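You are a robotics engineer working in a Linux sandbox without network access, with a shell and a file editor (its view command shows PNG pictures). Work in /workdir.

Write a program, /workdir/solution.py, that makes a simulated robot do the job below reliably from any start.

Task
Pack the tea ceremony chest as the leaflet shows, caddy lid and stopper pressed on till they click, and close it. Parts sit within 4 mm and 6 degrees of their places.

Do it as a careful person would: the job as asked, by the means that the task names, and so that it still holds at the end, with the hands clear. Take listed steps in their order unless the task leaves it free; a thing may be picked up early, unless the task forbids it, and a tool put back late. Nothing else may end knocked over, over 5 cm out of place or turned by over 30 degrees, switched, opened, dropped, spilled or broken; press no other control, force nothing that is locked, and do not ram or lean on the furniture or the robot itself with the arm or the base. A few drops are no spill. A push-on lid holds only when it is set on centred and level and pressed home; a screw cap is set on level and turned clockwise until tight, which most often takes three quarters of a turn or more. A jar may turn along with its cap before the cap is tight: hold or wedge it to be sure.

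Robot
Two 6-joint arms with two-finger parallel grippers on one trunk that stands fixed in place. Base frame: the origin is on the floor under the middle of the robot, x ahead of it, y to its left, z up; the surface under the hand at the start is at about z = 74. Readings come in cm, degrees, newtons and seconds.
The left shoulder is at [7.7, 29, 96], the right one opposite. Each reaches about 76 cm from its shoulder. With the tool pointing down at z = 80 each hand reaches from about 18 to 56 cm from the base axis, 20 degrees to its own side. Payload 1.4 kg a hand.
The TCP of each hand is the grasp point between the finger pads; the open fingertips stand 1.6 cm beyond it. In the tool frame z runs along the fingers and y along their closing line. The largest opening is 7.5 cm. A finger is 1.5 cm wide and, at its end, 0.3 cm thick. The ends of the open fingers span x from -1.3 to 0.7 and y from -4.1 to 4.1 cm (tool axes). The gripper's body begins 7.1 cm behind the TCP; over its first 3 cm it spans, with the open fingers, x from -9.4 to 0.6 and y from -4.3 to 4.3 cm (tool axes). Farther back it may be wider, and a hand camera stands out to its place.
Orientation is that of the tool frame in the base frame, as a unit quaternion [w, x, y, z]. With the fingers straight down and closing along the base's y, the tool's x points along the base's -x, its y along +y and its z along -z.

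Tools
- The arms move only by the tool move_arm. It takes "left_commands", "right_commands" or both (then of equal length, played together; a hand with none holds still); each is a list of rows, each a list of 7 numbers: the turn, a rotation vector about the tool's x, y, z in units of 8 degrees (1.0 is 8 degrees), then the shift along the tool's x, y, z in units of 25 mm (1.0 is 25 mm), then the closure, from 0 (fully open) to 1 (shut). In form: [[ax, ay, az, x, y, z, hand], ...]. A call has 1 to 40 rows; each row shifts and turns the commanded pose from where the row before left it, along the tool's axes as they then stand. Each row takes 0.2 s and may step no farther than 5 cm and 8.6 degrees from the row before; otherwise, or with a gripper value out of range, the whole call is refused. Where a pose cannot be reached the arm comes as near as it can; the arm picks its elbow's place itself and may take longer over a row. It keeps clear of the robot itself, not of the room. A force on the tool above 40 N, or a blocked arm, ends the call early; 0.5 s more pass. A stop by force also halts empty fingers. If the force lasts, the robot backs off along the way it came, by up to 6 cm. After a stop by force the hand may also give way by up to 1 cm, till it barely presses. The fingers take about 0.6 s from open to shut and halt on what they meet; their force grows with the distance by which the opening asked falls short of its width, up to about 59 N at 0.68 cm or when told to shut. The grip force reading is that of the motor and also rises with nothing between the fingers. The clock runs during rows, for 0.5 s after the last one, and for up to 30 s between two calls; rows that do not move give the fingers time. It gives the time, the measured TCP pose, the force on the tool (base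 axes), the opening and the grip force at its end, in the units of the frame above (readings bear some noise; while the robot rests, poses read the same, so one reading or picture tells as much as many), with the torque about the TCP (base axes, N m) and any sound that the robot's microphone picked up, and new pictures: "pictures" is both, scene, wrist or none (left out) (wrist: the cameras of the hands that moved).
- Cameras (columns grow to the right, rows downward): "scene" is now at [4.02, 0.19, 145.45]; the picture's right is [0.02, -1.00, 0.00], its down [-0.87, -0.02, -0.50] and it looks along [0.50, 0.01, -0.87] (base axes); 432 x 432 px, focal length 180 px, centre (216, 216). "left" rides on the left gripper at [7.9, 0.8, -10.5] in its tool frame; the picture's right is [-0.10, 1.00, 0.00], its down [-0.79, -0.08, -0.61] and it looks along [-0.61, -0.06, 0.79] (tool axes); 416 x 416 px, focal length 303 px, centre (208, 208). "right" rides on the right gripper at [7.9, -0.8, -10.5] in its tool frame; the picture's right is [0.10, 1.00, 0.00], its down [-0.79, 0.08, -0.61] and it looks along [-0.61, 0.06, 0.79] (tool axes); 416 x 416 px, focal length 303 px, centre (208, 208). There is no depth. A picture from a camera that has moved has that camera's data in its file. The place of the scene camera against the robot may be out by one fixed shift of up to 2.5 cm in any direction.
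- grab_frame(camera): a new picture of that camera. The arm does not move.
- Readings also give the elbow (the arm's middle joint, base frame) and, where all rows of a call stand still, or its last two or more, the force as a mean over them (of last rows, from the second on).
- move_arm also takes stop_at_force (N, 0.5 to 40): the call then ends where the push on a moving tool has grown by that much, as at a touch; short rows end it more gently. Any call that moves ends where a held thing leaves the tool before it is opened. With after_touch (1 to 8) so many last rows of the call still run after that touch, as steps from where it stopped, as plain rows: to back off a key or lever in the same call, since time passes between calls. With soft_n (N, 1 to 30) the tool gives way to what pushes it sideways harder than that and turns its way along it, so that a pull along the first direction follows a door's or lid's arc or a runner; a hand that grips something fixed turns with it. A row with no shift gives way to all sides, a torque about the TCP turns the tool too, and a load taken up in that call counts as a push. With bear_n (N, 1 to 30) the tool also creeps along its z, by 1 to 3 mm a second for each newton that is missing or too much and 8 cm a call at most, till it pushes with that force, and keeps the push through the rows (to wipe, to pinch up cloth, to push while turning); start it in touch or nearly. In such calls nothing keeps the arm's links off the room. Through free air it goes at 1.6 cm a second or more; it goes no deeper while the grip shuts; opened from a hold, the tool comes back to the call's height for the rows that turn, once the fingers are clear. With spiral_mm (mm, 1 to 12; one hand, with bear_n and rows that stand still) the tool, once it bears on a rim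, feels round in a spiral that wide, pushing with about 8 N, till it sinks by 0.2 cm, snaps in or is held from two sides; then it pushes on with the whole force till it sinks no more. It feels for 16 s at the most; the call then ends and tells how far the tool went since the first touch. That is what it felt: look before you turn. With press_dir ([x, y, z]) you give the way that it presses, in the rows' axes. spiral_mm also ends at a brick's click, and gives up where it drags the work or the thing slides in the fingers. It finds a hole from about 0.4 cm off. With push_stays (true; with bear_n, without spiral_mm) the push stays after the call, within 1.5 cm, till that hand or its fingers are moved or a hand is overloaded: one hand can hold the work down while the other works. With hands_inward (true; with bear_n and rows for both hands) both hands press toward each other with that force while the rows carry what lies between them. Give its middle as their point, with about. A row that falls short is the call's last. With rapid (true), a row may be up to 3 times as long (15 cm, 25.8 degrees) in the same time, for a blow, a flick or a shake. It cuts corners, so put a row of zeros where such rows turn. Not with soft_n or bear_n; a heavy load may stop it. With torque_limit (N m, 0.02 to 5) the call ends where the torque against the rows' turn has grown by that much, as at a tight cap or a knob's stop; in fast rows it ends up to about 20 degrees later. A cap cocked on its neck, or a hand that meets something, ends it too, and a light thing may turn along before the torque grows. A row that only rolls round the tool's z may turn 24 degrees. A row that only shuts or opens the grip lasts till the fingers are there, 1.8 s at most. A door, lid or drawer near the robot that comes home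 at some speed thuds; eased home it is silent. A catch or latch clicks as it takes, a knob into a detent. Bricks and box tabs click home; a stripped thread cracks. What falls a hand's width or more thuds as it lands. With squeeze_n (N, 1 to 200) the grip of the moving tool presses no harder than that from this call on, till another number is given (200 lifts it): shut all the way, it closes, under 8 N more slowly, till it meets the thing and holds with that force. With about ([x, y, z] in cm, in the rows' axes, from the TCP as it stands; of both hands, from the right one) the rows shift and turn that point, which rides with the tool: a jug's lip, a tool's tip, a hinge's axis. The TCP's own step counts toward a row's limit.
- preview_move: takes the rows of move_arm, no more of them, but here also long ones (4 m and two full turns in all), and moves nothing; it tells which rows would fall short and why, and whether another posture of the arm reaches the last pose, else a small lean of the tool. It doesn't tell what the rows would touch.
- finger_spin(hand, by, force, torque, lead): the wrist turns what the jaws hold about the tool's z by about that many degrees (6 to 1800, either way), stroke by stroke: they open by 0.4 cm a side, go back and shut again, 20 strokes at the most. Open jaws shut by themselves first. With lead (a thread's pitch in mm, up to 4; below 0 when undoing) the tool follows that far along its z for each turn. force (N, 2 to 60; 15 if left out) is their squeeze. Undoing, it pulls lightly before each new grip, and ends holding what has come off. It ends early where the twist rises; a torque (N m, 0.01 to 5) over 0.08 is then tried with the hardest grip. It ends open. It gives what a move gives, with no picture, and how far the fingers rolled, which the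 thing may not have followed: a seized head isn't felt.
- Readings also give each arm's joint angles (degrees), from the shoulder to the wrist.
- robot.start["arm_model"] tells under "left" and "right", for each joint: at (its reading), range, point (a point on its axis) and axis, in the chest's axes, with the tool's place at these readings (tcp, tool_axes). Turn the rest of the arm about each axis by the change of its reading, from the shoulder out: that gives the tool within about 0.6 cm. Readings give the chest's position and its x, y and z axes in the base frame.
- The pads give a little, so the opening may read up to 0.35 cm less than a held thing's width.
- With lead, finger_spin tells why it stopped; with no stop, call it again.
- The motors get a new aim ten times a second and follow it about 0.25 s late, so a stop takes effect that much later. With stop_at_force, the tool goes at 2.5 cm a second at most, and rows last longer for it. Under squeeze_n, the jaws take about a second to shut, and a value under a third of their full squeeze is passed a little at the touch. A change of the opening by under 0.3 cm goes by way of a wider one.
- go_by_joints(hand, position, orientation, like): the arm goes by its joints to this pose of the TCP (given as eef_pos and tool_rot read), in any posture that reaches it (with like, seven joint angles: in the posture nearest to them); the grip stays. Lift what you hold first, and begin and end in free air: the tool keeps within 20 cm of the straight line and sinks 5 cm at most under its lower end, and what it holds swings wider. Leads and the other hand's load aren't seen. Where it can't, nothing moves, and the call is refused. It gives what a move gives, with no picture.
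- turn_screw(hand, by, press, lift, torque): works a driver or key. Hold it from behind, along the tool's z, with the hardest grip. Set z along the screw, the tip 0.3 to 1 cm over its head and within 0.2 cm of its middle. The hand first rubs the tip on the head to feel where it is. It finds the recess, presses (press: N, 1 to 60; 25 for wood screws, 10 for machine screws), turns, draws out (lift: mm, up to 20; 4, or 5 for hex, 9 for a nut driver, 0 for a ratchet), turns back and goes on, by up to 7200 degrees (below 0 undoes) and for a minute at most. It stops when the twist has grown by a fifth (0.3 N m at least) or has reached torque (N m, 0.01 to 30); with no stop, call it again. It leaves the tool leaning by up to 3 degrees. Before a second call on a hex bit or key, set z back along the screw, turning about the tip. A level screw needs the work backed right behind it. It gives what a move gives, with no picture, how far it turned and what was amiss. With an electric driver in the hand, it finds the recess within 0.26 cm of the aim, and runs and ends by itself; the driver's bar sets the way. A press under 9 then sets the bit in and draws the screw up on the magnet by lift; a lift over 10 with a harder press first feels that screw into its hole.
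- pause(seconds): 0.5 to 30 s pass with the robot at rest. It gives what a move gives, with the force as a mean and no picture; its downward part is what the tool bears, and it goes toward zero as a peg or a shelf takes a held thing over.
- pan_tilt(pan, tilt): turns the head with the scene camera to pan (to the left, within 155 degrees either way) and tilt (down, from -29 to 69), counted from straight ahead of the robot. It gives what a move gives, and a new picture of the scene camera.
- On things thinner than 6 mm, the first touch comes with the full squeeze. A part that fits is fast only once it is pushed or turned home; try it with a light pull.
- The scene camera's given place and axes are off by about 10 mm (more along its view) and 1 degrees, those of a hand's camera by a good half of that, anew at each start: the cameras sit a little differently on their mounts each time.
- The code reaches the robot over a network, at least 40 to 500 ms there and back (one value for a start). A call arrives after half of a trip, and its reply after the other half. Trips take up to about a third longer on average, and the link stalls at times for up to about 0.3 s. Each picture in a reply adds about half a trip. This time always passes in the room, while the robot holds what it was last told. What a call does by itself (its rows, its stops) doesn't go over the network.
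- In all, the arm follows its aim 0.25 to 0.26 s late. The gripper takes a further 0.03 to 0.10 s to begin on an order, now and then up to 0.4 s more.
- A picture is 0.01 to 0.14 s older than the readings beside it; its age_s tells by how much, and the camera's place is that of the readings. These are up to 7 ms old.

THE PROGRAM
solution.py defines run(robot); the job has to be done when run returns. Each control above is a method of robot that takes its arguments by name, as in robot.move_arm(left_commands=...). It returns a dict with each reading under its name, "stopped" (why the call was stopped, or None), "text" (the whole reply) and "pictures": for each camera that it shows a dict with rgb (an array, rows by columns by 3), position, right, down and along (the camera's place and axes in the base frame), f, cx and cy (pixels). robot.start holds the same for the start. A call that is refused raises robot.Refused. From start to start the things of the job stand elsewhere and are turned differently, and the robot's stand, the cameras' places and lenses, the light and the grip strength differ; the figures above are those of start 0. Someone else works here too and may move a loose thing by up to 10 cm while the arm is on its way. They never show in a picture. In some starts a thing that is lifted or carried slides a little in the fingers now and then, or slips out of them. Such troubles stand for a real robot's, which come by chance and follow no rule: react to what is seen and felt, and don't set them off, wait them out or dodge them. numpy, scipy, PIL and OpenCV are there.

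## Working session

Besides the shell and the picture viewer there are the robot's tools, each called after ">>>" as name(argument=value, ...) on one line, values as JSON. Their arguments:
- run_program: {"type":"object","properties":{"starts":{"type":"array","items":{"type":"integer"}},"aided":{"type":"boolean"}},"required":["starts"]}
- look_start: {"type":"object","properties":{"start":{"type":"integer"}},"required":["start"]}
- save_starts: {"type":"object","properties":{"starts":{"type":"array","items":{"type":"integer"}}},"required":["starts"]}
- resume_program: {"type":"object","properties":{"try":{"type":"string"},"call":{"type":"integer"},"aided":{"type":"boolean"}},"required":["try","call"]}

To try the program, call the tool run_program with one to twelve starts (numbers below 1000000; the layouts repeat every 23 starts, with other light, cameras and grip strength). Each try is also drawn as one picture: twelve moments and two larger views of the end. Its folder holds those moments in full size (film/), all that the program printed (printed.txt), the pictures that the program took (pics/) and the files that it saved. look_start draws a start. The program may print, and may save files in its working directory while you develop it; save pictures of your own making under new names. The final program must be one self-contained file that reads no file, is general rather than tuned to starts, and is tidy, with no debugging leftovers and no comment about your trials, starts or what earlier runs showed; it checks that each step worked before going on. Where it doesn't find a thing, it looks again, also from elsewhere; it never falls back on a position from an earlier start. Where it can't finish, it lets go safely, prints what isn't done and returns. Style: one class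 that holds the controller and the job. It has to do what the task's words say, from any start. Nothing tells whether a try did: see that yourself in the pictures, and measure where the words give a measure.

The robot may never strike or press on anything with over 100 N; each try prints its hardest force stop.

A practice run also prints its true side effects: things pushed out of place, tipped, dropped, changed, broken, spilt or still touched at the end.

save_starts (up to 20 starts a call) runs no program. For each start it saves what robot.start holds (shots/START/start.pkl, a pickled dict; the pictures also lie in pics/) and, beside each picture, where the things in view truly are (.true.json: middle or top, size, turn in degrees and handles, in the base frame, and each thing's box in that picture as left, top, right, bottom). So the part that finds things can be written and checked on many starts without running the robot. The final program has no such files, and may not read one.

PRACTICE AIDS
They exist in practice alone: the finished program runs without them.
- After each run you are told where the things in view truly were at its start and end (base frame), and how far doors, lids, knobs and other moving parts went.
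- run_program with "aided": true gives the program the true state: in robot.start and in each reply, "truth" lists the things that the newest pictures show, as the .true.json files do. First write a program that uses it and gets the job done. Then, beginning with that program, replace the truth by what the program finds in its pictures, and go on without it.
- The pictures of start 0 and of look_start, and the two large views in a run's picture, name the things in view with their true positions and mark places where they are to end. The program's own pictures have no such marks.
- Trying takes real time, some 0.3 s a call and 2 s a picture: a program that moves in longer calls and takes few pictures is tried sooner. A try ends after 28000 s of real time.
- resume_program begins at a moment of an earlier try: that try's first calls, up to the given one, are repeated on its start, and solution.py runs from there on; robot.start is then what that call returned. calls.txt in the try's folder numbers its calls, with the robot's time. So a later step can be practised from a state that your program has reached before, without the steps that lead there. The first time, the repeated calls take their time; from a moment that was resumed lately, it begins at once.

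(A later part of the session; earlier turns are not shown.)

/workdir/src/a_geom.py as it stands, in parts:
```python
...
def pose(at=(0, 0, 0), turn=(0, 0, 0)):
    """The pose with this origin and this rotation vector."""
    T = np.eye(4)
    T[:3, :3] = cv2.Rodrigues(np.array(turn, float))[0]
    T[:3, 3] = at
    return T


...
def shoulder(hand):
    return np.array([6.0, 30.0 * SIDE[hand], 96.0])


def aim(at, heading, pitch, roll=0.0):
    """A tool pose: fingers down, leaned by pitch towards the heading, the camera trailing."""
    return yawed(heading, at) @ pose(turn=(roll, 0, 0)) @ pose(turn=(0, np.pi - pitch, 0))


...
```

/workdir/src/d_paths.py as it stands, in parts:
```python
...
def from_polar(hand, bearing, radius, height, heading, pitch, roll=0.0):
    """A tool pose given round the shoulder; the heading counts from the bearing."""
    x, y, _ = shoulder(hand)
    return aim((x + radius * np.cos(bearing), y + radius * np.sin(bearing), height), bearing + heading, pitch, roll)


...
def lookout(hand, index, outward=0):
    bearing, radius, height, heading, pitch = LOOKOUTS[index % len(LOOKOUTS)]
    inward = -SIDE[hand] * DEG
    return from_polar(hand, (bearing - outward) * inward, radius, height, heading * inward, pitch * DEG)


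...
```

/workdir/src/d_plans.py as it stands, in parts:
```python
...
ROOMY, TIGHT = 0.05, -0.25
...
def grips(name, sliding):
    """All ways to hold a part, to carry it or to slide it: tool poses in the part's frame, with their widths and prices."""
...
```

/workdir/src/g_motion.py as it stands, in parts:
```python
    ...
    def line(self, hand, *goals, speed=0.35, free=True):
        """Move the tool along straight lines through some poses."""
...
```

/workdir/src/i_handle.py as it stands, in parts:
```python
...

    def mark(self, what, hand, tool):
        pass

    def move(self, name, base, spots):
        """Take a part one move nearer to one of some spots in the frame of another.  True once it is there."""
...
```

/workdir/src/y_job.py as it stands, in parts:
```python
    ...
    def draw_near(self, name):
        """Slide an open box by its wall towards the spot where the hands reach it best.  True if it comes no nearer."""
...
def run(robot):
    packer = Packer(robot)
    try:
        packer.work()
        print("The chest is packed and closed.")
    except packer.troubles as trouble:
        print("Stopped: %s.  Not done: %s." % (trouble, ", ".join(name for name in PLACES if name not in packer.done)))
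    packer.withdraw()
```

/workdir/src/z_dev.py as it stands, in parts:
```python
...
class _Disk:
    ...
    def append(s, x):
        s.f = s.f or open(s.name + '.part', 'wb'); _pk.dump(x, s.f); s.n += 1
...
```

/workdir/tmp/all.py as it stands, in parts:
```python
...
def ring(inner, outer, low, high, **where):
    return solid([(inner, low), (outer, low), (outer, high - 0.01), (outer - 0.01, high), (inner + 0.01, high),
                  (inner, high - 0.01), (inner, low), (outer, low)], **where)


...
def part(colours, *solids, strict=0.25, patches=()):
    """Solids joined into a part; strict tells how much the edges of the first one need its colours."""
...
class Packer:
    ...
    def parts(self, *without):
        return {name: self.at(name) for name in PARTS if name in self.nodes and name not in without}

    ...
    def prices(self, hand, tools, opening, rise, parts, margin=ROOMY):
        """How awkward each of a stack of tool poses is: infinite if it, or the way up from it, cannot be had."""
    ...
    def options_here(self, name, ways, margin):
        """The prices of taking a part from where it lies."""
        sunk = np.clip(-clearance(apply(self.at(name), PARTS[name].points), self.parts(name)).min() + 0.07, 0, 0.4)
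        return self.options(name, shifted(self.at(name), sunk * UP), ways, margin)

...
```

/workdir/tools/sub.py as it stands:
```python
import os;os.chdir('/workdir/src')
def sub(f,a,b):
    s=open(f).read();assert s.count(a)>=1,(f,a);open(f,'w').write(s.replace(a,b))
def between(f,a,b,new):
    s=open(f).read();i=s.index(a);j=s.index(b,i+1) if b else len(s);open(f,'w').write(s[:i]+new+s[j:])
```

```bash
cd /workdir/src; sed -i '/self\.mark("/d' i_handle.py; PYTHONPATH=../tools python - <<'E'
from sub import *
sub('i_handle.py','''    def mark(self, what, hand, tool):
        pass

''','')
E
cat a_geom.py; ls ../runs | head -5; ls ../runs/$(ls ../runs | head -1)/pics | head -4; ls ../runs/034_start77/pics | head -4; cat ../tools/build.sh
```

```text
"""Pack the tea ceremony chest as its leaflet shows.

Lengths are in cm and angles in radians; a pose is a 4 x 4 matrix.  A part's own frame has its
origin in the middle of its underside, z up, and y along its long side.
"""
from contextlib import suppress
from copy import deepcopy
from functools import lru_cache
from types import SimpleNamespace as Record

import cv2
import numpy as np
from scipy.spatial.distance import cdist

DEG = np.pi / 180
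UP = np.array([0.0, 0.0, 1.0])
TABLE = 74.0


# ---------------------------------------------------------------------------------- poses

def pose(at=(0, 0, 0), turn=(0, 0, 0)):
    """The pose with this origin and this rotation vector."""
    T = np.eye(4)
    T[:3, :3] = cv2.Rodrigues(np.array(turn, float))[0]
    T[:3, 3] = at
    return T


def yawed(angle, at=(0, 0, 0)):
    return pose(at, (0, 0, angle))


def nudge(twist):
    """The pose that belongs to six numbers: a shift and a rotation vector."""
    return pose(twist[:3], twist[3:])


def twist_of(T):
    return np.r_[T[:3, 3], cv2.Rodrigues(T[:3, :3].copy())[0].ravel()]


def inverse(T):
    return np.linalg.inv(T)


def shifted(T, by):
    return pose(by) @ T


def placed(T, at):
    return shifted(T, at - T[:3, 3])


def apply(T, points):
    """Points carried by a pose, or by each pose of a stack."""
    return points @ np.swapaxes(T[..., :3, :3], -1, -2) + (T[..., None, :3, 3] if T.ndim > 2 else T[:3, 3])


def adjoint(T):
    """The matrix that takes a small twist from the frame T to the frame that T is given in."""
    R = T[:3, :3]
    return np.block([[R, np.cross(T[:3, 3], R.T).T], [np.zeros((3, 3)), R]])


def norm(v):
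    return np.linalg.norm(v, axis=-1)


def unit(v):
    return v / np.maximum(norm(v), 1e-9)[..., None]


def wrap(angle):
    return (angle + np.pi) % (2 * np.pi) - np.pi


@lru_cache(None)
def directions(count):
    """Unit vectors spread evenly over the sphere."""
    z, angle = np.linspace(1, -1, count), np.arange(count) * 2.399963
    return np.c_[np.sqrt(1 - z * z) * np.cos(angle), np.sqrt(1 - z * z) * np.sin(angle), z]


def yaw_of(T):
    return np.arctan2(-T[..., 0, 1], T[..., 1, 1])


def tilt_of(T):
    return np.arccos(np.clip(T[..., 2, 2], -1, 1))


def swung(T, old, new):
    """T turned about its own origin by the least turn that takes the direction old to new."""
    axis = np.cross(old, new)
    return placed(pose(turn=unit(axis) * np.arctan2(norm(axis), np.dot(old, new))) @ T, T[:3, 3])


# ----------------------------------------------------------------------------------- arms

SIDE = {"left": 1, "right": -1}
OTHER = {"left": "right", "right": "left"}
JOINT_LOW = np.array([-148, -88, 25, -88, 2, -118]) * DEG
JOINT_HIGH = np.array([173, 118, 175, 88, 178, 118]) * DEG
# With the elbow straighter than this, the joints' friction reads as a great force on the tool.
STRETCHED = 32 * DEG
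WRIST = np.array([-4.4, 0.0, -16.63])
LINK_MASS = np.array([0.0, 1.4, 1.0, 0.45, 0.4, 0.75])

# Cuts through a finger in tool axes: z, back x, front x, inner y and outer y (from the pad).
FINGER = np.array([
    [1.58, 0.05, 0.54, 0.00, 0.12],
    [1.35, -0.42, 0.71, 0.00, 0.24],
    [0.20, -1.54, 0.71, 0.00, 0.45],
    [-1.0, -2.52, 0.72, 0.04, 0.65],
    [-1.7, -3.19, 0.73, 0.09, 0.84],
    [-2.3, -3.70, 0.73, 0.12, 1.11],
    [-3.5, -4.71, 0.74, 0.18, 1.60],
    [-4.8, -6.02, 0.75, 0.26, 2.13],
    [-5.7, -7.30, 0.75, 0.30, 2.50],
    [-7.1, -9.40, 0.75, 0.35, 2.60]])

RAIL = np.array([[x, y, z] for x in (-9.4, 0.75) for y in (-4.6, 4.6) for z in (-7.0, -10.0)])

# Balls (x, y, z, radius) that cover the rest of a hand: its rail, its motor and its camera.
HAND_BALLS = np.array(
    [[x, y, -8.4, 1.6] for x in (-8.0, -5.6, -3.2, -0.8) for y in (-3, -1, 1, 3)]
    + [[-9.1, y, z, 0.5] for y in np.linspace(-4, 4, 7) for z in (-7.4, -9.8)]
    + [[x, y, -7.4, 0.5] for x in np.linspace(-7.8, 0.3, 7) for y in (-4, 4)]
    + [[-4.4, 0, z, 3.4] for z in (-11.5, -14.0, -16.6)]
    + [[x, 0, -10.5, 1.0] for x in (1.5, 3.0, 4.5, 6.0)] + [[7.9, 0, -10.5, 1.7]])


def shoulder(hand):
    return np.array([6.0, 30.0 * SIDE[hand], 96.0])


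def aim(at, heading, pitch, roll=0.0):
    """A tool pose: fingers down, leaned by pitch towards the heading, the camera trailing."""
    return yawed(heading, at) @ pose(turn=(roll, 0, 0)) @ pose(turn=(0, np.pi - pitch, 0))


def forward(hand, q):
    """Tool pose, points on the joint axes, and each joint's twist in the base frame."""
    s = SIDE[hand]
    points = shoulder(hand) + [[0, 0, 0], [2, 0, 0], [2, 0, 26.4], [-4, 0, 50.9], [-4, 0, 58.3], [-4, 0, 58.3]]
    axes = np.array([[0, 0, -s], [0, 1, 0], [0, 1, 0], [0, 1, 0], [-s, 0, 0], [0, 1, 0]], float)
    tool = pose(points[5], (s * np.pi / 2, 0, 0)) @ pose(-WRIST)
    T = np.eye(4)
    for j in range(6):
        step = pose(points[j], axes[j] * q[j])
        step[:3, 3] -= step[:3, :3] @ points[j]
        points[j], axes[j] = apply(T, points[j]), T[:3, :3] @ axes[j]
        T = T @ step
    return T @ tool, points, np.hstack([np.cross(points, axes), axes]).T


def joints_for(hand, T):
    """Joint angles for a tool pose or a stack of them; NaN where the arm is too short."""
    s = SIDE[hand]
    R = T[..., :3, :3]
    wrist = T[..., :3, 3] + R @ WRIST - shoulder(hand)
    bearing = np.arctan2(wrist[..., 1], wrist[..., 0])
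    cos, sin = np.cos(bearing)[..., None], np.sin(bearing)[..., None]
    out, across = cos * R[..., 0, :] + sin * R[..., 1, :], cos * R[..., 1, :] - sin * R[..., 0, :]
    slope = np.arctan2(out[..., 2], R[..., 2, 2])
    level = np.cos(slope)[..., None] * out - np.sin(slope)[..., None] * R[..., 2, :]
    u, v = norm(wrist[..., :2]) - 2 - 7.4 * np.sin(slope), wrist[..., 2] - 7.4 * np.cos(slope)
    upper, fore = 26.4, np.hypot(6, 24.5)
    with np.errstate(invalid="ignore"):
        bend = np.arccos((u * u + v * v - upper ** 2 - fore ** 2) / (2 * upper * fore))
    lift = np.arctan2(u, v) - np.arctan2(fore * np.sin(bend), upper + fore * np.cos(bend))
    elbow = bend + np.arctan2(6, 24.5)
    return np.stack([-s * bearing, lift, elbow, wrap(slope - lift - elbow),
                     np.arccos(np.clip(-s * across[..., 2], -1, 1)),
                     np.arctan2(s * level[..., 1], level[..., 0])], -1)


def joint_room(q):
    """How far the joints are from their nearest limit; a nearly straight elbow has little left to give."""
    return np.nan_to_num(np.minimum((q - JOINT_LOW) * [1, 1, 0.5, 1, 1, 1], JOINT_HIGH - q).min(-1), nan=-1.0)


def strains(hand, q, play):
    """What sets each link off its motor's reading: a constant, gear play, and its load's size and side."""
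    tool, points, twists = forward(hand, q)
    middles = np.vstack([points[0], (points[1:5] + points[2:]) / 2, apply(tool, np.array([-3.5, 0, -10]))])
    rise = twists[2] + np.outer(middles[:, 1], twists[3]) - np.outer(middles[:, 0], twists[4])
    load = 0.0981 * LINK_MASS @ np.tril(rise)
    side = np.tanh(load / 0.1)
    return np.array([np.ones(6), play * (1 - abs(side)), load, side])


def finger_cuts(opening, side):
    """The corners of one finger, cut by cut."""
    z, back, front, inner, outer = FINGER.T
    corners = [(back, inner), (back, outer), (front, outer), (front, inner)][::side]
    return np.stack([np.c_[x, side * (opening / 2 + y), z] for x, y in corners], 1)


def hand_balls(opening):
    """Balls that cover a whole hand.  Those along the fingers have no radius; the pads end squarer than they look."""
    z = np.array([1.58, 1.0, 0.4, -0.3, -1.0, -1.7, -2.4, -3.1, -3.8, -4.5, -5.2, -6.1, -7.1])
    back, front, inner, outer = (np.interp(-z, -FINGER[:, 0], column) for column in FINGER.T[1:])
    back[0], front[0], back[-3:] = -0.68, 0.64, -9.4
    return np.vstack([np.c_[back + t * (front - back), side * (opening / 2 + y), z, 0 * z]
                      for side in (1, -1) for t in (0, 0.5, 1) for y in (inner, outer)] + [HAND_BALLS])


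def wrist_motors(hand, tools, q):
    """The middles of the two motors behind the hand, for a stack of tool poses and their joint angles."""
    bearing, slope = -SIDE[hand] * q[:, :1], q[:, 1:4].sum(1, keepdims=True)
    out = np.c_[np.cos(bearing), np.sin(bearing), 0 * bearing]
    return apply(tools, WRIST[None]) - np.stack([6.9 * (np.cos(slope) * out - np.sin(slope) * UP),
                                                 7.4 * (np.sin(slope) * out + np.cos(slope) * UP)], 1)


def arm_balls(hand, q, balls):
    """Balls in the base frame that cover an arm's links, and some more that ride on its tool."""
    tool, points, twists = forward(hand, q)
    fore = points[3] - points[2]
    knee = points[2] + 0.172 * fore - 0.203 * np.cross(twists[3:, 2], fore)
    motor = points[4] + 6.9 * SIDE[hand] * twists[3:, 4]
    links = [(points[1], points[2], 9, 4.5), (points[2], knee, 2, 6.5), (knee, points[3], 9, 3.3),
             (points[3], points[3], 1, 4.6), (points[3], points[4], 3, 3.2), (points[3], motor, 4, 3.6), (points[4], motor, 3, 3.3)]
    return np.vstack([np.c_[np.linspace(a, b, count), np.full(count, radius)] for a, b, count, radius in links]
                     + [np.c_[apply(tool, balls[:, :3]), balls[:, 3]]])


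# --------------------------------------------------------------------------------- shapes

CELL = 0.025
RIM = 3.0


def loft_edges(rings):
    """Short pieces of the edges of a body that is given as rings of corners.

    A row holds: the middle, the piece as a vector, the normals of both faces, a rank in 0..1
    for thinning out, and how much colour counts.
    """
    turned = np.roll(rings, -1, 1)
    normals = unit(np.cross(turned[1:] - rings[:-1], rings[1:] - turned[:-1]))
    around = np.concatenate([rings[1:-1], turned[1:-1], normals[:-1], normals[1:]], -1)
    along = np.concatenate([rings[:-1], rings[1:], np.roll(normals, 1, 1), normals], -1)
    lines = np.vstack([around.reshape(-1, 12), along.reshape(-1, 12)])
    lines = lines[norm(lines[:, 6:9] - lines[:, 9:]) > 0.01]
    count = np.ceil(norm(lines[:, 3:6] - lines[:, :3]) / 0.15).astype(int)
    index = np.arange(count.sum()) - np.repeat(np.cumsum(count) - count, count)
    lines, count = np.repeat(lines, count, 0), np.repeat(count, count)
    piece = (lines[:, 3:6] - lines[:, :3]) / count[:, None]
    return np.c_[lines[:, :3] + (index[:, None] + 0.5) * piece, piece, lines[:, 6:],
                 np.arange(len(lines)) * 0.618034 % 1, 0 * count]


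def solid(profile, at=(0, 0), stretch=None, gap=-99.0, looks=None):
    """A profile of (radius, height) points swept round a circle.

    With stretch it goes round a rectangle whose half length is the radius plus stretch; gap
    leaves out the middle of that length.  Looks is another profile to take the visible edges from.
    """
    profile, at = np.array(profile, float), np.r_[at, 0.0]
    sides = 48 if stretch is None else 4
    angle = (np.arange(sides) + 0.5) * 2 * np.pi / sides
    r, z = (np.array(looks or profile) / (1 if stretch is None else np.sqrt(0.5), 1)).T[..., None]
    edges = loft_edges(at + np.stack([r * np.cos(angle), r * np.sin(angle)
                                      + (stretch or 0) * np.sign(np.sin(angle)), z.clip(0.07) + 0 * angle], -1))
    radius, top = profile.max(0)
    inside = np.zeros((int((top + 2 * RIM) / CELL), int((radius + RIM) / CELL)), np.uint8)
    cv2.fillPoly(inside, [np.round((profile + [0, RIM]) / CELL).astype(np.int32)], 1)
    field = CELL * (cv2.distanceTransform(1 - inside, cv2.DIST_L2, 5)
                    - np.maximum(cv2.distanceTransform(inside, cv2.DIST_L2, 5) - 1, 0))
    half = np.array([radius, radius + (stretch or 0), 0])
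    return Record(at=at, stretch=stretch, gap=gap, field=field, edges=edges[abs(edges[:, 1]) > gap],
                  low=at - half + UP * profile[:, 1].min(), high=at + half + UP * top)


def solid_distance(body, points):
    """Signed distance from a solid, good up to RIM."""
    x, y = abs(points[..., 0] - body.at[0]), abs(points[..., 1] - body.at[1])
    r = np.hypot(x, y) if body.stretch is None else np.maximum(x, y - body.stretch)
    row = np.clip((points[..., 2] + RIM) / CELL + 0.5, 0, body.field.shape[0] - 1).astype(int)
    column = np.minimum(r / CELL + 0.5, body.field.shape[1] - 1).astype(int)
    return np.maximum(body.field[row, column], body.gap - y)


def distance(name, T, points):
    """Signed distance of points from a part that has the pose T."""
    shape, local = PARTS[name], apply(inverse(T), points)
    result = norm((abs(local - shape.middle) - shape.high + shape.middle).clip(0))
    near = result < RIM
    result[near] = np.min([solid_distance(body, local[near]) for body in shape.solids], 0)
    return result


def clearance(points, parts):
    """How far points are from the table and from all of some parts."""
    return np.min([points[..., 2] - TABLE] + [distance(name, T, points) for name, T in parts.items()], 0)


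def ground(board, points):
    """The height of the table or the board under some points."""
    return TABLE + (abs(apply(inverse(board), points)[..., :2]) < PARTS["board"].high[:2]).all(-1)


def hides(name, T, points, eye):
    """Which of the points a part hides from the eye."""
    start, result = apply(inverse(T), points), np.zeros(len(points), bool)
    ray = apply(inverse(T), eye) - start + 1e-9
    steps = 0.5 - 0.5 * np.cos(np.linspace(0.1, np.pi - 0.1, 30))
    for body in PARTS[name].solids:
        a, b = (body.low - start) / ray, (body.high - start) / ray
        enter, leave = np.minimum(a, b).max(1).clip(0), np.maximum(a, b).min(1).clip(max=1)
        k = np.flatnonzero((leave > enter + 1e-4) & ~result)
        if len(k):
            t = enter[k, None] + (leave - enter)[k, None] * steps
            result[k] = solid_distance(body, start[k, None] + t[..., None] * ray[k, None]).min(1) < -0.03
    return result


def ring(inner, outer, low, high, **where):
    return solid([(inner, low), (outer, low), (outer, high - 0.01), (outer - 0.01, high), (inner + 0.01, high),
                  (inner, high - 0.01), (inner, low), (outer, low)], **where)


def block(half, low, high, **where):
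    return solid([(0, low), (half, low), (half, high), (0, high)], **where)


def patch(colours, middle, size, normal):
    """A piece of a part's surface that has telling colours."""
    return Record(colours=colours.split(), points=middle + directions(12) * size, normal=np.array(normal))


def ends(under, over, height):
    return [patch(under, (0, 0, 0), (0.9, 0.9, 0), -UP), patch(over, (0, 0, height), (0.9, 0.9, 0), UP)]


def part(colours, *solids, strict=0.25, patches=()):
    """Solids joined into a part; strict tells how much the edges of the first one need its colours."""
    solids[0].edges[:, 13] = strict
    low, high = np.min([s.low for s in solids], 0), np.max([s.high for s in solids], 0)
    points = solids[0].edges[:, :3]
    return Record(colours=colours.split(), patches=patches, solids=solids, edges=np.vstack([s.edges for s in solids]),
                  points=points[solids[0].edges[:, 12] < 240 / len(points)], round=solids[0].stretch is None,
                  low=low, high=high, middle=(low + high) / 2, radius=norm(high - low) / 2)


002_start1
004_start0
005_start0
006_start2
007_start4
000_left.json
000_left.png
000_right.json
000_right.png
#!/bin/sh
# build.sh [final]
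cd /workdir
if [ "$1" = final ]; then cat src/[a-y]_*.py > solution.py; else cat src/[a-y]_*.py $@ src/z_dev.py > solution.py; fi
python -m py_compile solution.py && wc -l solution.pyls: cannot access '../runs/002_start1/pics': No such file or directory
```

```bash
cd /workdir/src; cat c_vision.py d_paths.py
```

```text
# --------------------------------------------------------------------------------- vision

def camera_pose(picture):
    u, _, v = np.linalg.svd(np.array([picture["right"], picture["down"], picture["along"]]).T)
    T = pose(picture["position"])
    T[:3, :3] = u @ v
    return T


def scatter(shift, turn, frame=None):
    """The covariance of a twist that has these spreads in the axes of a frame."""
    root = adjoint(np.eye(4) if frame is None else frame) * np.r_[np.ones(3) * shift, np.ones(3) * turn]
    return root @ root.T


FIT_FLOOR = scatter(0.02, 0.1 * DEG)


def make_view(hand, picture, state):
    rgb = cv2.GaussianBlur(picture["rgb"].astype(np.float32), (0, 0), 0.6)
    return Record(hand=hand, camera=hand + " camera", state=state, rgb=rgb, focal=picture["f"], gains=np.ones(3),
                  pose=camera_pose(picture), centre=np.array([picture["cx"], picture["cy"]]) - 0.5,
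                  frame=np.pad(np.ones(np.array(rgb.shape[:2]) - 6, np.float32), 3))


def mask_robot(view, arms):
    """Mark where in a view the robot does not hide the scene."""
    view.clear = view.frame.copy()
    for hand, (tool, balls) in arms.items():
        bodies = [finger_cuts(view.state.opening[hand], side)[k:k + 2] for side in (1, -1) for k in range(len(FINGER) - 1)]
        for body in [*bodies, RAIL]:
            fill_hull(view.clear, view, apply(tool, body), 0)
        if view.hand != hand:
            for ball in balls:
                fill_hull(view.clear, view, ball[:3] + ball[3] * directions(40), 0)
    view.clear = cv2.erode(view.clear, np.ones((5, 5), np.uint8))


def project(view, points):
    local = apply(inverse(view.pose), points)
    return local[..., :2] / np.maximum(local[..., 2:], 0.1) * view.focal + view.centre


def sample(image, pixels):
    """Image values at an array of pixel positions."""
    flat = pixels.reshape(-1, 2).astype(np.float32)
    grid = np.resize(flat, (len(flat) // 1024 + 1, 1024, 2))
    values = cv2.remap(image, grid, None, cv2.INTER_LINEAR, borderMode=cv2.BORDER_REPLICATE)
    return values.reshape((-1,) + image.shape[2:])[:len(flat)].reshape(pixels.shape[:-1] + image.shape[2:])


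def fill_hull(image, view, points, value):
    points = points.reshape(-1, 3)
    points = points[(points - view.pose[:3, 3]) @ view.pose[:3, 2] > 1]
    if len(points):
        corners = np.clip(project(view, points), -9000, 9000).round().astype(np.int32)
        cv2.fillConvexPoly(image, cv2.convexHull(corners), value)


def hidden(points, eye, blockers):
    """Which of the points any of some parts hides from the eye."""
    result, sight = np.zeros(len(points), bool), unit(points - eye)
    for name, T in blockers.items():
        middle = apply(T, PARTS[name].middle) - eye
        near = ~result & (middle @ middle - (sight @ middle) ** 2 < PARTS[name].radius ** 2)
        if near.any():
            result[near] = hides(name, T, points[near], eye)
    return result


def trace(name, edges, T, view, blockers):
    """The edges of a thing at pose T as a view should show them.

    Gives pixels, outward normals, how far each moves along its normal for a twist of the thing,
    which lie on an outline, and the share of the outline that is in sight.
    """
    eye = view.pose[:3, 3]
    ray = edges[:, :3] - apply(inverse(T), eye)
    first, second = (edges[:, 6:9] * ray).sum(1) < 0, (edges[:, 9:12] * ray).sum(1) < 0
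    sharp = (edges[:, 6:9] * edges[:, 9:12]).sum(1) < 0.6
    keep = (first != second) | (first & second & sharp)
    edges, outline = edges[keep], (first != second)[keep]
    points = apply(T, edges[:, :3])
    pixels = project(view, points)
    run = project(view, points + edges[:, 3:6] @ T[:3, :3].T) - pixels
    keep = edges[:, 12] < norm(run) / 3.5
    if name in PARTS:
        keep[keep] = ~hides(name, T, points[keep], eye)
    wanted = max(keep.sum(), 1)
    keep &= (sample(view.clear, pixels) > 0.99) & ((points - eye) @ view.pose[:3, 2] > 2)
    keep[keep] = ~hidden(points[keep], eye, {other: where for other, where in blockers.items() if other != name})
    edges, pixels = edges[keep], pixels[keep]
    normal = unit(run[keep])[:, ::-1] * [1, -1]
    to_camera = inverse(view.pose) @ T
    local = apply(to_camera, edges[:, :3])
    slope = np.c_[normal, -(normal * local[:, :2]).sum(1) / local[:, 2]] * (view.focal / local[:, 2:])
    slope = slope @ to_camera[:3, :3]
    outward = np.where((slope * (edges[:, 6:9] + edges[:, 9:12])).sum(1, keepdims=True) < 0, -1, 1)
    return Record(pixels=pixels, normal=normal * outward, outline=outline[keep], share=keep.sum() / wanted,
                  moves=np.c_[slope, np.cross(edges[:, :3], slope)] * outward, strict=edges[:, 13:])


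def edge_peaks(view, lines, reach, colours, fussy):
    """Edges across each traced point: their offsets in pixels and their strengths in 0..1."""
    offsets = np.arange(-2 * reach - 4, 2 * reach + 5) / 2
    across = lines.pixels[:, None] + offsets[:, None] * lines.normal[:, None]
    along = (lines.normal[:, ::-1] * [1, -1])[:, None]
    rgb = sum(sample(view.rgb, across + step * along) for step in (-1.3, 0, 1.3)) / 3
    rise = norm(rgb[:, 2:] - rgb[:, :-2]).astype(np.float32)
    around = cv2.dilate(rise, np.ones((1, 11), np.uint8))[:, 3:-3]
    before, here, after = rise[:, 2:-4], rise[:, 3:-3], rise[:, 4:-2]
    sharpness = np.maximum(here - 0.5 * np.minimum(rise[:, :-6], rise[:, 6:]), 0) ** 2
    noise = 3.0 + 0.025 * rgb[:, 4:-4].mean(-1)
    strength = (here > before) * (here >= after) * sharpness / (sharpness + noise ** 2) * here / (around + 1e-6)
    if colours:
        strength *= 1 - fussy * lines.strict * (1 - likeness(rgb[:, :-8] * view.gains, colours))
    return offsets[4:-4] + np.clip(0.25 * (before - after) / np.minimum(before - 2 * here + after, -1e-6),
                                   -0.25, 0.25), strength


def best_shift(moves, strength, reach):
    """The most likely way, in units of its uncertainty, to move traced points onto edges."""
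    rng = np.random.default_rng(0)
    _, spread, modes = np.linalg.svd(moves / np.sqrt(len(moves)), full_matrices=False)
    moves, rows = moves @ modes.T, np.arange(len(moves))
    width, best = max(1.0, spread[0] / 3), np.zeros((1, 6))
    tries = 1.2 * rng.normal(size=(1200, 6)) * np.minimum(1, spread / width)
    while True:
        tries = np.vstack([best, tries])
        table = np.minimum(cv2.GaussianBlur(strength.astype(np.float32), (0, 1), 2 * width) * 5 * width, 1)
        column = np.clip(2 * (tries @ moves.T + reach) + 0.5, 0, 4 * reach).astype(int)
        score = table[rows, column].mean(1) * min(40, len(moves) / 1.5) - 0.5 * (tries ** 2).sum(1)
        best = tries[np.argsort(-score)[:30]]
        if width < 0.9:
            return best[0] @ modes
        width *= 0.72
        tries = np.repeat(best, 20, 0) + rng.normal(size=(600, 6)) * np.minimum(0.5, 0.7 * width / (spread + 1e-9))


def fit(name, edges, T, covariance, views, blockers, fussy=1.0):
    """Fit a thing to the edges in some views, from a pose and its covariance (own axes); fussy weighs its colours.

    Gives the pose, the information that the edges hold, and the share of them that was found.
    """
    values, vectors = np.linalg.eigh(covariance)
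    root = vectors * np.sqrt(values.clip(1e-12))
    colours = PARTS[name].colours if name in PARTS else ["black", "grey"]
    z = np.zeros(6)
    for width in (None, 2.0, 1.2, 0.9):
        traced = [(view, trace(name, edges, T @ nudge(root @ z), view, blockers)) for view in views]
        traced = [(view, lines) for view, lines in traced if len(lines.pixels) >= 8]
        if not traced:
            return None
        moves = np.vstack([lines.moves for _, lines in traced])
        scaled = moves @ root
        reach = int(2 * width + 1) if width else int(np.clip(3.5 * norm(scaled).max(), 4, 90))
        offset, strength = map(np.vstack, zip(*(edge_peaks(*pair, reach, colours, fussy) for pair in traced)))
        if width is None:
            some = slice(None, None, len(moves) // 350 + 1)
            z = best_shift(scaled[some], strength[some], reach)
            continue
        chosen = np.arange(len(moves)), (strength * np.exp(-0.5 * (offset / width) ** 2)).argmax(1)
        offset, strength, before = offset[chosen], strength[chosen], z
        variance = 0.25 * max(1, len(moves) / (30 * len(traced)))
        for _ in range(4):
            left = offset - scaled @ (z - before)
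            weight = strength ** 2 / (1 + (left / (0.6 * width)) ** 2) / variance
            z = np.linalg.solve(scaled.T * weight @ scaled + np.eye(6),
                                scaled.T * weight @ (offset + scaled @ before))
    found = np.minimum(1, 1.3 * strength) * np.exp(-0.5 * (left / 0.8) ** 2)
    outline = np.concatenate([lines.outline for _, lines in traced])
    worth = np.where(outline, 1.0, 0.5) * (1 + unit(moves[:, :3]) ** 2 @ (0, 4 * (name in MARKS), 2 * (name == "linen")))
    return Record(pose=T @ nudge(root @ z), information=moves.T * weight @ moves, surprise=norm(z),
                  pull=moves.T * weight @ (offset + scaled @ before), count=len(moves),
                  share=max(lines.share for _, lines in traced), match=found @ worth / worth.sum(),
                  detail=(found - 0.35) @ ~outline / len(found))


@lru_cache(64)
def finger_edges(opening):
    cuts = [finger_cuts(opening, side)[:-2] for side in (1, -1)]
    edges = np.vstack([loft_edges(np.concatenate([c[:1].mean(1, keepdims=True) + 0 * c[:1], c])) for c in cuts])
    edges[:, 13] = 0.6
    return edges


# ---------------------------------------------------------------------------------- paths

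WIDE = 7.5
OPEN_HAND = hand_balls(WIDE)
SQUEEZE = 30.0
ARM_GAP = 2.8

# Friction holds a joint within a band round its command: half the band's width with no load, how
# little is known of its two edges, and how unevenly a moving joint comes to rest at an edge.
BAND = np.array([0.23, 0.18, 0.08, 0.4, 0.42, 0.38]) * DEG
BAND_DOUBT = (np.multiply.outer(np.square([0.08, 0.3, 0.3, 0.35, 0.2, 0.15]), [[1, 1], [1, 1]])
              + np.multiply.outer(np.square([0.06, 0.2, 0.12, 0.12, 0.1, 0.1]), [[1, -1], [-1, 1]])) * DEG ** 2
LANDING = np.array([0.05, 0.12, 0.1, 0.13, 0.13, 0.15]) * DEG

# N m for each radian that a joint is held off its command.
STIFFNESS = np.array([80.0, 80, 80, 10, 10, 10])

# Hand poses for looking over the table: bearing (inward), radius, height, heading, pitch.
LOOKOUTS = [(30, 38, 97, 0, 5), (45, 26, 96, 0, 0), (0, 23, 96, 0, 0), (-42, 25, 96, 0, 0),
            (-28, 45, 96, 0, 12), (-4, 46, 96, 0, 13), (20, 47, 96, 0, 15), (36, 49, 96, 0, 19),
            (12, 44, 95, 75, 12), (-25, 44, 95, 85, 10), (-25, 30, 95, 90, 10), (20, 36, 95, -85, 15)]


def from_polar(hand, bearing, radius, height, heading, pitch, roll=0.0):
    """A tool pose given round the shoulder; the heading counts from the bearing."""
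    x, y, _ = shoulder(hand)
    return aim((x + radius * np.cos(bearing), y + radius * np.sin(bearing), height), bearing + heading, pitch, roll)


def to_polar(hand, T):
    x, y, _ = T[:3, 3] - shoulder(hand)
    bearing = np.arctan2(y, x)
    return np.array([bearing, np.hypot(x, y), T[2, 3], wrap(yaw_of(T) - bearing),
                     np.arctan2(-T[2, 0], -T[2, 2]), np.arcsin(T[2, 1])])


def lookout(hand, index, outward=0):
    bearing, radius, height, heading, pitch = LOOKOUTS[index % len(LOOKOUTS)]
    inward = -SIDE[hand] * DEG
    return from_polar(hand, (bearing - outward) * inward, radius, height, heading * inward, pitch * DEG)


def parked(hand, outward=15):
    return from_polar(hand, SIDE[hand] * outward * DEG, 27, 96, 0, 10 * DEG)


def read_state(reply, before):
    """Motor angles, the side of its play that each joint is on, the openings, and which hand bears on something."""
    state = Record(q={}, play={}, strains={}, opening={hand: reply[hand + "_grip_width"] for hand in SIDE},
                   bearing={hand: reply[hand + "_wrist_force"][2] > 2.8 for hand in SIDE})
    for hand in SIDE:
        q = np.delete(reply[hand + "_joint angles"], 2) * DEG
        tool, _, twists = forward(hand, q)
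        lever = (adjoint(pose(-tool[:3, 3])) @ twists)[:3]
        finer = np.linalg.solve(lever @ lever.T + 60 * np.eye(3), reply[hand + "_eef_pos"] - tool[:3, 3])
        state.q[hand] = q + lever.T @ finer
        state.play[hand] = np.zeros(6) if before is None else np.clip(
            before.play[hand] + (state.q[hand] - before.q[hand]) / (0.2 * DEG), -1, 1)
        state.strains[hand] = strains(hand, state.q[hand], state.play[hand])
    return state


def paced(hand, path, speed=1.0):
    """A joint path cut into rows: gentle at both ends, and up to speed times a full row between."""
    path = np.asarray(path)
    tools = [forward(hand, q)[0] for q in path]
    steps = np.array([twist_of(inverse(a) @ b) for a, b in zip(tools, tools[1:])])
    turns = np.maximum(norm(steps[:, 3:]), 0.8 * abs(np.diff(path, axis=0)).max(1))
    gone = np.r_[0, np.cumsum(np.maximum(norm(steps[:, :3]) / 4.5, turns / (7.8 * DEG)) + 1e-6)]
    fine = np.linspace(0, gone[-1], 200)
    rate = np.minimum(speed, np.sqrt(0.003 + np.minimum(0.6 * fine, 0.3 * (gone[-1] - fine))))
    clock = np.cumsum(gone[-1] / len(fine) / rate)
    marks = np.interp(np.linspace(0, clock[-1], int(clock[-1]) + 2)[1:], clock, fine)
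    return list(np.array([np.interp(marks, gone, joint) for joint in path.T]).T)


def rows_between(hand, path, opening):
    """Rows for move_arm that lead the commanded pose along a joint path."""
    tools, rows = [forward(hand, q)[0] for q in path], []
    for here, goal in zip(tools, tools[1:]):
        whole = twist_of(inverse(here) @ goal)
        for left in range(int(max(norm(whole[:3]) / 4.95, norm(whole[3:]) / (8.5 * DEG))) + 1, 0, -1):
            step = twist_of(inverse(here) @ goal) / left
            rows.append(np.r_[step[3:] / (8 * DEG), step[:3] / 2.5, np.clip(1 - opening / WIDE, 0, 1)].tolist())
            here = here @ nudge(step)
    return rows


def cheapest_step(effect, error, doubt):
    """The joint steps that mend most of an error, given that each joint that moves lands a little off.

    The columns of effect tell what each joint does; doubt holds its scatter going down and going up.
    """
    best, least = np.zeros(6), error @ error
    for choice in range(1, 64):
        moving = (choice >> np.arange(6)) % 2
        columns = effect * moving
        step = np.linalg.solve(columns.T @ columns + 100 * np.eye(6), columns.T @ error)
        cost = ((columns @ step - error) ** 2).sum() + ((columns * np.where(step < 0, *doubt)) ** 2).sum()
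        if cost < least:
            best, least = step, cost
    return best
```

```bash
cd /workdir/src; ls ../runs/034_start77/pics | grep -c true; ls ../runs/034_start77/pics | wc -l; ls ../runs/034_start77 ../runs/034_start77/film; grep -n "to_polar\|from_polar\|aim(" *.py | cut -c1-170; python -m pyflakes --version; cd ..; tools/build.sh final; python - <<'E'
import ast,re,collections
s=open('/workdir/solution.py').read();t=ast.parse(s)
words=collections.Counter(re.findall(r'[A-Za-z_]\w*',re.sub(r'""".*?"""|#[^\n]*','',s,flags=re.S)))
names={n.name for n in ast.walk(t) if isinstance(n,ast.FunctionDef)}|{n.id for n in ast.walk(t) if isinstance(n,ast.Name) and isinstance(n.ctx,ast.Store)}|{n.arg for n in ast.walk(t) if isinstance(n,ast.keyword) and n.arg}|{n.attr for n in ast.walk(t) if isinstance(n,ast.Attribute) and isinstance(n.ctx,ast.Store)}
print([n for n in names if words[n]<2])
for f in ast.walk(t):
    if isinstance(f,ast.FunctionDef):
        st={n.id for n in ast.walk(f) if isinstance(n,ast.Name) and isinstance(n.ctx,ast.Store)}|{a.arg for a in f.args.args};ld={n.id for n in ast.walk(f) if isinstance(n,ast.Name) and isinstance(n.ctx,ast.Load)}
        if st-ld-{'_','self'}: print(f.name,st-ld-{'_'})
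L=s.split('\n');print(max(map(len,L)),sum(len(x)>120 for x in L),sum(len(x)>130 for x in L))
for i,x in enumerate(L):
    if re.match(r'(def|class|@|# ---)',x) and i>3 and not L[i-1].startswith('@') and (L[i-1] or L[i-2] or not L[i-3]): print(i,x)
    if re.match(r'    (def |# ---)',x) and (L[i-1] or not L[i-2]): print(i,x)
E
```

```text
0
466
../runs/034_start77:
calls.txt
film
film.png
log.pkl
notes.txt
pics
printed.txt
snaps.pkl
solution.py

../runs/034_start77/film:
00_0s.png
01_41s.png
02_92s.png
03_136s.png
04_209s.png
05_262s.png
06_363s.png
07_453s.png
08_630s.png
09_870s.png
10_968s.png
11_1079s.png
a_geom.py:138:def aim(at, heading, pitch, roll=0.0):
d_paths.py:24:def from_polar(hand, bearing, radius, height, heading, pitch, roll=0.0):
d_paths.py:27:    return aim((x + radius * np.cos(bearing), y + radius * np.sin(bearing), height), bearing + heading, pitch, roll)
d_paths.py:30:def to_polar(hand, T):
d_paths.py:40:    return from_polar(hand, (bearing - outward) * inward, radius, height, heading * inward, pitch * DEG)
d_paths.py:44:    return from_polar(hand, SIDE[hand] * outward * DEG, 27, 96, 0, 10 * DEG)
d_plans.py:62:                            @ aim(spot - short, heading * DEG, pitch * DEG) @ pose(-PAD))
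h_plan.py:69:        bearing, mount = to_polar(hand, pose(middle))[0], self.nodes[hand + " camera"].local
h_plan.py:70:        tools = np.array([aim(middle, bearing + heading * DEG, pitch * DEG) @ pose(-apply(mount, far * np.array([aside, -0.28, 1])))
i_handle.py:177:        tools = np.array([aim(top, heading * DEG, pitch * DEG) @ pose(-TIP) for heading in range(0, 360, 15) for pitch in (0, 10, 20)])
i_handle.py:231:        bearing, radius = to_polar(hand, pose(middle))[:2]
i_handle.py:235:        turns = [pose(turn=np.cross(out, UP) * lean * DEG) @ aim((0, 0, 0), bearing + heading * DEG, pitch * DEG)
2404 solution.py
['nan', 'borderMode', '__init__', 'fy', 'full_matrices', 'borderType', 'fx', 'dtype', 'invalid', 'default', 'orientation', 'flags', 'squeeze_n']
135 32 5
21 def pose(at=(0, 0, 0), turn=(0, 0, 0)):
438 def camera_pose(picture):
python3.13: No module named pyflakes
```

```bash
cd /workdir/src; PYTHONPATH=../tools python - <<'E'
from sub import *
sub('a_geom.py','def aim(at, heading, pitch, roll=0.0):','def aim(at, heading, pitch):')
sub('a_geom.py',' @ pose(turn=(roll, 0, 0)) @ pose(turn=(0, np.pi - pitch, 0))',' @ pose(turn=(0, np.pi - pitch, 0))')
between('d_paths.py','def from_polar(','def lookout(','''def from_polar(hand, bearing, radius, height, heading, pitch):
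    """A tool pose given round the shoulder; the heading counts from the bearing."""
    x, y, _ = shoulder(hand)
    return aim((x + radius * np.cos(bearing), y + radius * np.sin(bearing), height), bearing + heading, pitch)


def to_polar(hand, point):
    """The bearing of a point from the shoulder, and how far out it lies."""
    x, y, _ = point - shoulder(hand)
    return np.arctan2(y, x), np.hypot(x, y)


''')
sub('h_plan.py','to_polar(hand, pose(middle))[0]','to_polar(hand, middle)[0]')
sub('i_handle.py','to_polar(hand, pose(middle))[:2]','to_polar(hand, middle)')
sub('y_job.py','except packer.troubles as trouble:\n        print("Stopped','except Exception as trouble:\n        print("Stopped')
E
awk 'length>120{print FILENAME": "$0}' [a-y]_*.py
```

```text
a_geom.py:              (points[3], points[3], 1, 4.6), (points[3], points[4], 3, 3.2), (points[3], motor, 4, 3.6), (points[4], motor, 3, 3.3)]
b_parts.py:                   ring(1.0, 1.38, 1, 1.78, at=(-11.6, -17.05)), ring(0.62, 1.0, 1, 1.48, at=(-4.5, -32.6)), strict=0.95),
c_vision.py:         bodies = [finger_cuts(view.state.opening[hand], side)[k:k + 2] for side in (1, -1) for k in range(len(FINGER) - 1)]
c_vision.py:     worth = np.where(outline, 1.0, 0.5) * (1 + unit(moves[:, :3]) ** 2 @ (0, 4 * (name in MARKS), 2 * (name == "linen")))
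c_where.py:     """The pose of a bar put flat on its lowest face, if it lies on level ground with nothing near that it could lean on."""
c_where.py:     factors = [0.5 + 1.5 * body, 1 if name in MARKS else 0.55 + 0.7 * patches, 1.15 - (0.35 if name == "linen" else 0.6) * around,
c_where.py:             upright = best_pose(name, [yawed(yaw, foot) @ slide for slide in slides] + [yawed(yaw, footing(peak, known))],
c_where.py:     return max((mark_match(name, picture) for face in faces for picture in mark_pictures(name, face, views, known)), default=0)
d_plans.py:     """All ways to hold a part, to carry it or to slide it: tool poses in the part's frame, with their widths and prices."""
d_plans.py:                         ways.append((tool, width, price + np.interp(pitch, (-20, 0, 15, 25, 85), (2, 0.8, 0, 0, 1)), roll))
d_plans.py:             for spot in free_spots(name, rest, parts, reserved, (40, side), count + 4 * (shape.round and rest[2, 2] > 0.9))]
f_seeing.py:             fits = small_fits(name, views, self.parts(name), wanted & (near is None or norm(MAP_POINTS - near[:2]) < within))
f_seeing.py:         return [found for k, found in enumerate(fits) if all(misfit(name, found.pose, better.pose)[0] > 1 for better in fits[:k])]
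f_seeing.py:             self.loosen(name, by * np.array([0.6, 0.07, 0.6]), by * np.array([0.07, 0.35, 0.07]), self.at(carrier) @ pose(PAD))
f_seeing.py:             self.loosen(name, (by, by, out), 0.6 * np.array([out, out, by]) / np.sqrt(size @ size - size ** 2), T @ pose(shape.middle))
f_seeing.py:         rolls = [turned_over(name, np.eye(4), (0, roll * DEG, 0)) for roll in range(0, 360, 180 if name == "fan" else 90)]
f_seeing.py:                 views += self.inspect(name, point, 1, [point + way for way in directions(30) if way @ face[:3, 2] < 0.1])
f_seeing.py:         """Views of where a part may lie, within some distance of a point: from three sides, but not the shunned ones."""
f_seeing.py:                 if not self.held(hand) and self.watch(hand, point + directions(40) * (spread, spread, 0), name, distances, eyes):
g_motion.py:             self.learn_friction(hand, ways[hand], self.state.q[hand] - before[hand], free and not self.state.bearing[hand])
g_motion.py:         """Creep up on a tool pose till a point of the tool is close to its place: across a slant, along it, and in angle."""
g_motion.py:         """The lowest arched joint path to a goal that keeps the hand and its load clear of the parts, and well above them."""
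g_motion.py:         paths = [rounded(hand, [q, q + first, q + up + out, goal]) for first in (up, up + out / 3, up + out, out / 3, out)]
h_plan.py:             blind = hidden((tools @ self.nodes[hand + " camera"].local)[:, :3, 3], apply(tools, TIP[None]).mean(0)[0], near)
h_plan.py:                             + sum(3 * np.exp(-(((tools - bad) / (0.5, 0.5, 0.5, 4)) ** 2).sum((1, 2))) for bad in self.mishaps))
h_plan.py:             stops = stops or [(stage, *[self.options(name, T, ways, margin).min(-1) for T in stage[:2 - np.allclose(*stage)]])
h_plan.py:         tools = np.array([aim(middle, bearing + heading * DEG, pitch * DEG) @ pose(-apply(mount, far * np.array([aside, -0.28, 1])))
h_plan.py:         able = np.isfinite(prices) & (tools[:, 0, 3] > 23) & (tools[:, 2, 3] > (TABLE + 11 if others else self.safe_height() + 3.5))
h_plan.py:         prices = prices[able] + 3 * blocked.mean(1) + 0.04 * reach.mean(1) + 0.2 * reach.std(1) * bool(others) + 1.5 * alike
i_handle.py:         tools = np.array([aim(top, heading * DEG, pitch * DEG) @ pose(-TIP) for heading in range(0, 360, 15) for pitch in (0, 10, 20)])
y_job.py:         """Help a part that no grip brings to its place: draw the chest nearer if the part can be had, or else the part."""
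y_job.py:         if not self.done or np.isinf(self.options_here(name, grips(name, False), TIGHT)).all() or self.draw_near(self.box):
```

```bash
cd /workdir/src; cat [a-y]_*.py > ../tmp/before.py; PYTHONPATH=../tools python - <<'E'
import glob,ast,io,tokenize
from sub import *
sub('c_where.py','if it lies on level ground with nothing near that it could lean on.','if it lies on level ground with nothing near to lean on.')
sub('d_plans.py',"All ways to hold a part, to carry it or to slide it: tool poses in the part's frame, with their widths and prices.","All ways to hold a part, to carry or to slide it: tool poses in its frame, with their widths and prices.")
sub('f_seeing.py','Views of where a part may lie, within some distance of a point: from three sides, but not the shunned ones.','Views of a part that lies within some distance of a point: from three sides, but not the shunned ones.')
sub('g_motion.py','Creep up on a tool pose till a point of the tool is close to its place: across a slant, along it, and in angle.','Creep up on a pose till a point of the tool is near its place: across a slant, along it, and in angle.')
sub('g_motion.py','that keeps the hand and its load clear of the parts, and well above them.','that keeps the hand and its load well above the parts.')
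sub('y_job.py','draw the chest nearer if the part can be had, or else the part."""','draw the chest nearer, or else the part."""')
sub('y_job.py','        if not self.done or np.isinf(self.options_here(name, grips(name, False), TIGHT)).all() or self.draw_near(self.box):',
 '        out_of_reach = np.isinf(self.options_here(name, grips(name, False), TIGHT)).all()\n        if out_of_reach or not self.done or self.draw_near(self.box):')
def split(line):
    stack,best,q=[],None,None
    base=len(line)-len(line.lstrip())
    for i,c in enumerate(line):
        if q:
            if c==q: q=None
            continue
        if c in '"\'': q=c
        elif c in '([{': stack.append(i+1)
        elif c in ')]}': stack and stack.pop()
        elif c==' ' and base<i<=120 and (line[i-1]==',' or line.startswith((' for ',' + ',' & ',' @ '),i)):
            cont=not stack and (line.rstrip()[-1] in ',]' and line.lstrip()[0]=='(' or line.lstrip().startswith('ring('))
            if not stack and not cont: continue
            ind=stack[-1] if stack else base
            if ind+len(line)-i-1>120: continue
            score=-len(stack)*100+30*line.startswith(' for ',i)+20*(line[i-1]==',')+i/10
            if best is None or score>best[0]: best=score,line[:i]+'\n'+' '*ind+line[i+1:]
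    return best and best[1]
for f in sorted(glob.glob('[a-y]_*.py')):
    L=open(f).read().split('\n')
    for k,x in enumerate(L):
        if len(x)>120:
            n=split(x);print(n or 'KEPT '+x)
E
```

```text
             (points[3], points[3], 1, 4.6), (points[3], points[4], 3, 3.2), (points[3], motor, 4, 3.6),
             (points[4], motor, 3, 3.3)]
                  ring(1.0, 1.38, 1, 1.78, at=(-11.6, -17.05)), ring(0.62, 1.0, 1, 1.48, at=(-4.5, -32.6)),
                  strict=0.95),
        bodies = [finger_cuts(view.state.opening[hand], side)[k:k + 2] for side in (1, -1)
                  for k in range(len(FINGER) - 1)]
    worth = np.where(outline, 1.0,
                     0.5) * (1 + unit(moves[:, :3]) ** 2 @ (0, 4 * (name in MARKS), 2 * (name == "linen")))
    factors = [0.5 + 1.5 * body, 1 if name in MARKS else 0.55 + 0.7 * patches,
               1.15 - (0.35 if name == "linen" else 0.6) * around,
            upright = best_pose(name,
                                [yawed(yaw, foot) @ slide for slide in slides] + [yawed(yaw, footing(peak, known))],
    return max((mark_match(name, picture) for face in faces for picture in mark_pictures(name, face, views, known)),
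               default=0)
                        ways.append((tool, width, price + np.interp(pitch, (-20, 0, 15, 25, 85), (2, 0.8, 0, 0, 1)),
                                     roll))
            for spot in free_spots(name, rest, parts, reserved, (40, side),
                                   count + 4 * (shape.round and rest[2, 2] > 0.9))]
            fits = small_fits(name, views, self.parts(name),
                              wanted & (near is None or norm(MAP_POINTS - near[:2]) < within))
        return [found for k,
                found in enumerate(fits) if all(misfit(name, found.pose, better.pose)[0] > 1 for better in fits[:k])]
            self.loosen(name, by * np.array([0.6, 0.07, 0.6]), by * np.array([0.07, 0.35, 0.07]),
                        self.at(carrier) @ pose(PAD))
            self.loosen(name, (by, by, out), 0.6 * np.array([out, out, by]) / np.sqrt(size @ size - size ** 2),
                        T @ pose(shape.middle))
        rolls = [turned_over(name, np.eye(4), (0, roll * DEG, 0))
                 for roll in range(0, 360, 180 if name == "fan" else 90)]
                views += self.inspect(name, point, 1,
                                      [point + way for way in directions(30) if way @ face[:3, 2] < 0.1])
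                if not self.held(hand) and self.watch(hand, point + directions(40) * (spread, spread, 0), name,
                                                      distances, eyes):
            self.learn_friction(hand, ways[hand], self.state.q[hand] - before[hand],
                                free and not self.state.bearing[hand])
        paths = [rounded(hand, [q, q + first, q + up + out, goal])
                 for first in (up, up + out / 3, up + out, out / 3, out)]
            blind = hidden((tools @ self.nodes[hand + " camera"].local)[:, :3, 3], apply(tools, TIP[None]).mean(0)[0],
                           near)
                            + sum(3 * np.exp(-(((tools - bad) / (0.5, 0.5, 0.5, 4)) ** 2).sum((1, 2)))
                                  for bad in self.mishaps))
            stops = stops or [(stage,
                               *[self.options(name, T, ways, margin).min(-1) for T in stage[:2 - np.allclose(*stage)]])
        tools = np.array([aim(middle, bearing + heading * DEG, pitch * DEG)
                          @ pose(-apply(mount, far * np.array([aside, -0.28, 1])))
KEPT         able = np.isfinite(prices) & (tools[:, 0, 3] > 23) & (tools[:, 2, 3] > (TABLE + 11 if others else self.safe_height() + 3.5))
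KEPT         prices = prices[able] + 3 * blocked.mean(1) + 0.04 * reach.mean(1) + 0.2 * reach.std(1) * bool(others) + 1.5 * alike
        tools = np.array([aim(top, heading * DEG, pitch * DEG) @ pose(-TIP) for heading in range(0, 360, 15)
                          for pitch in (0, 10, 20)])
```

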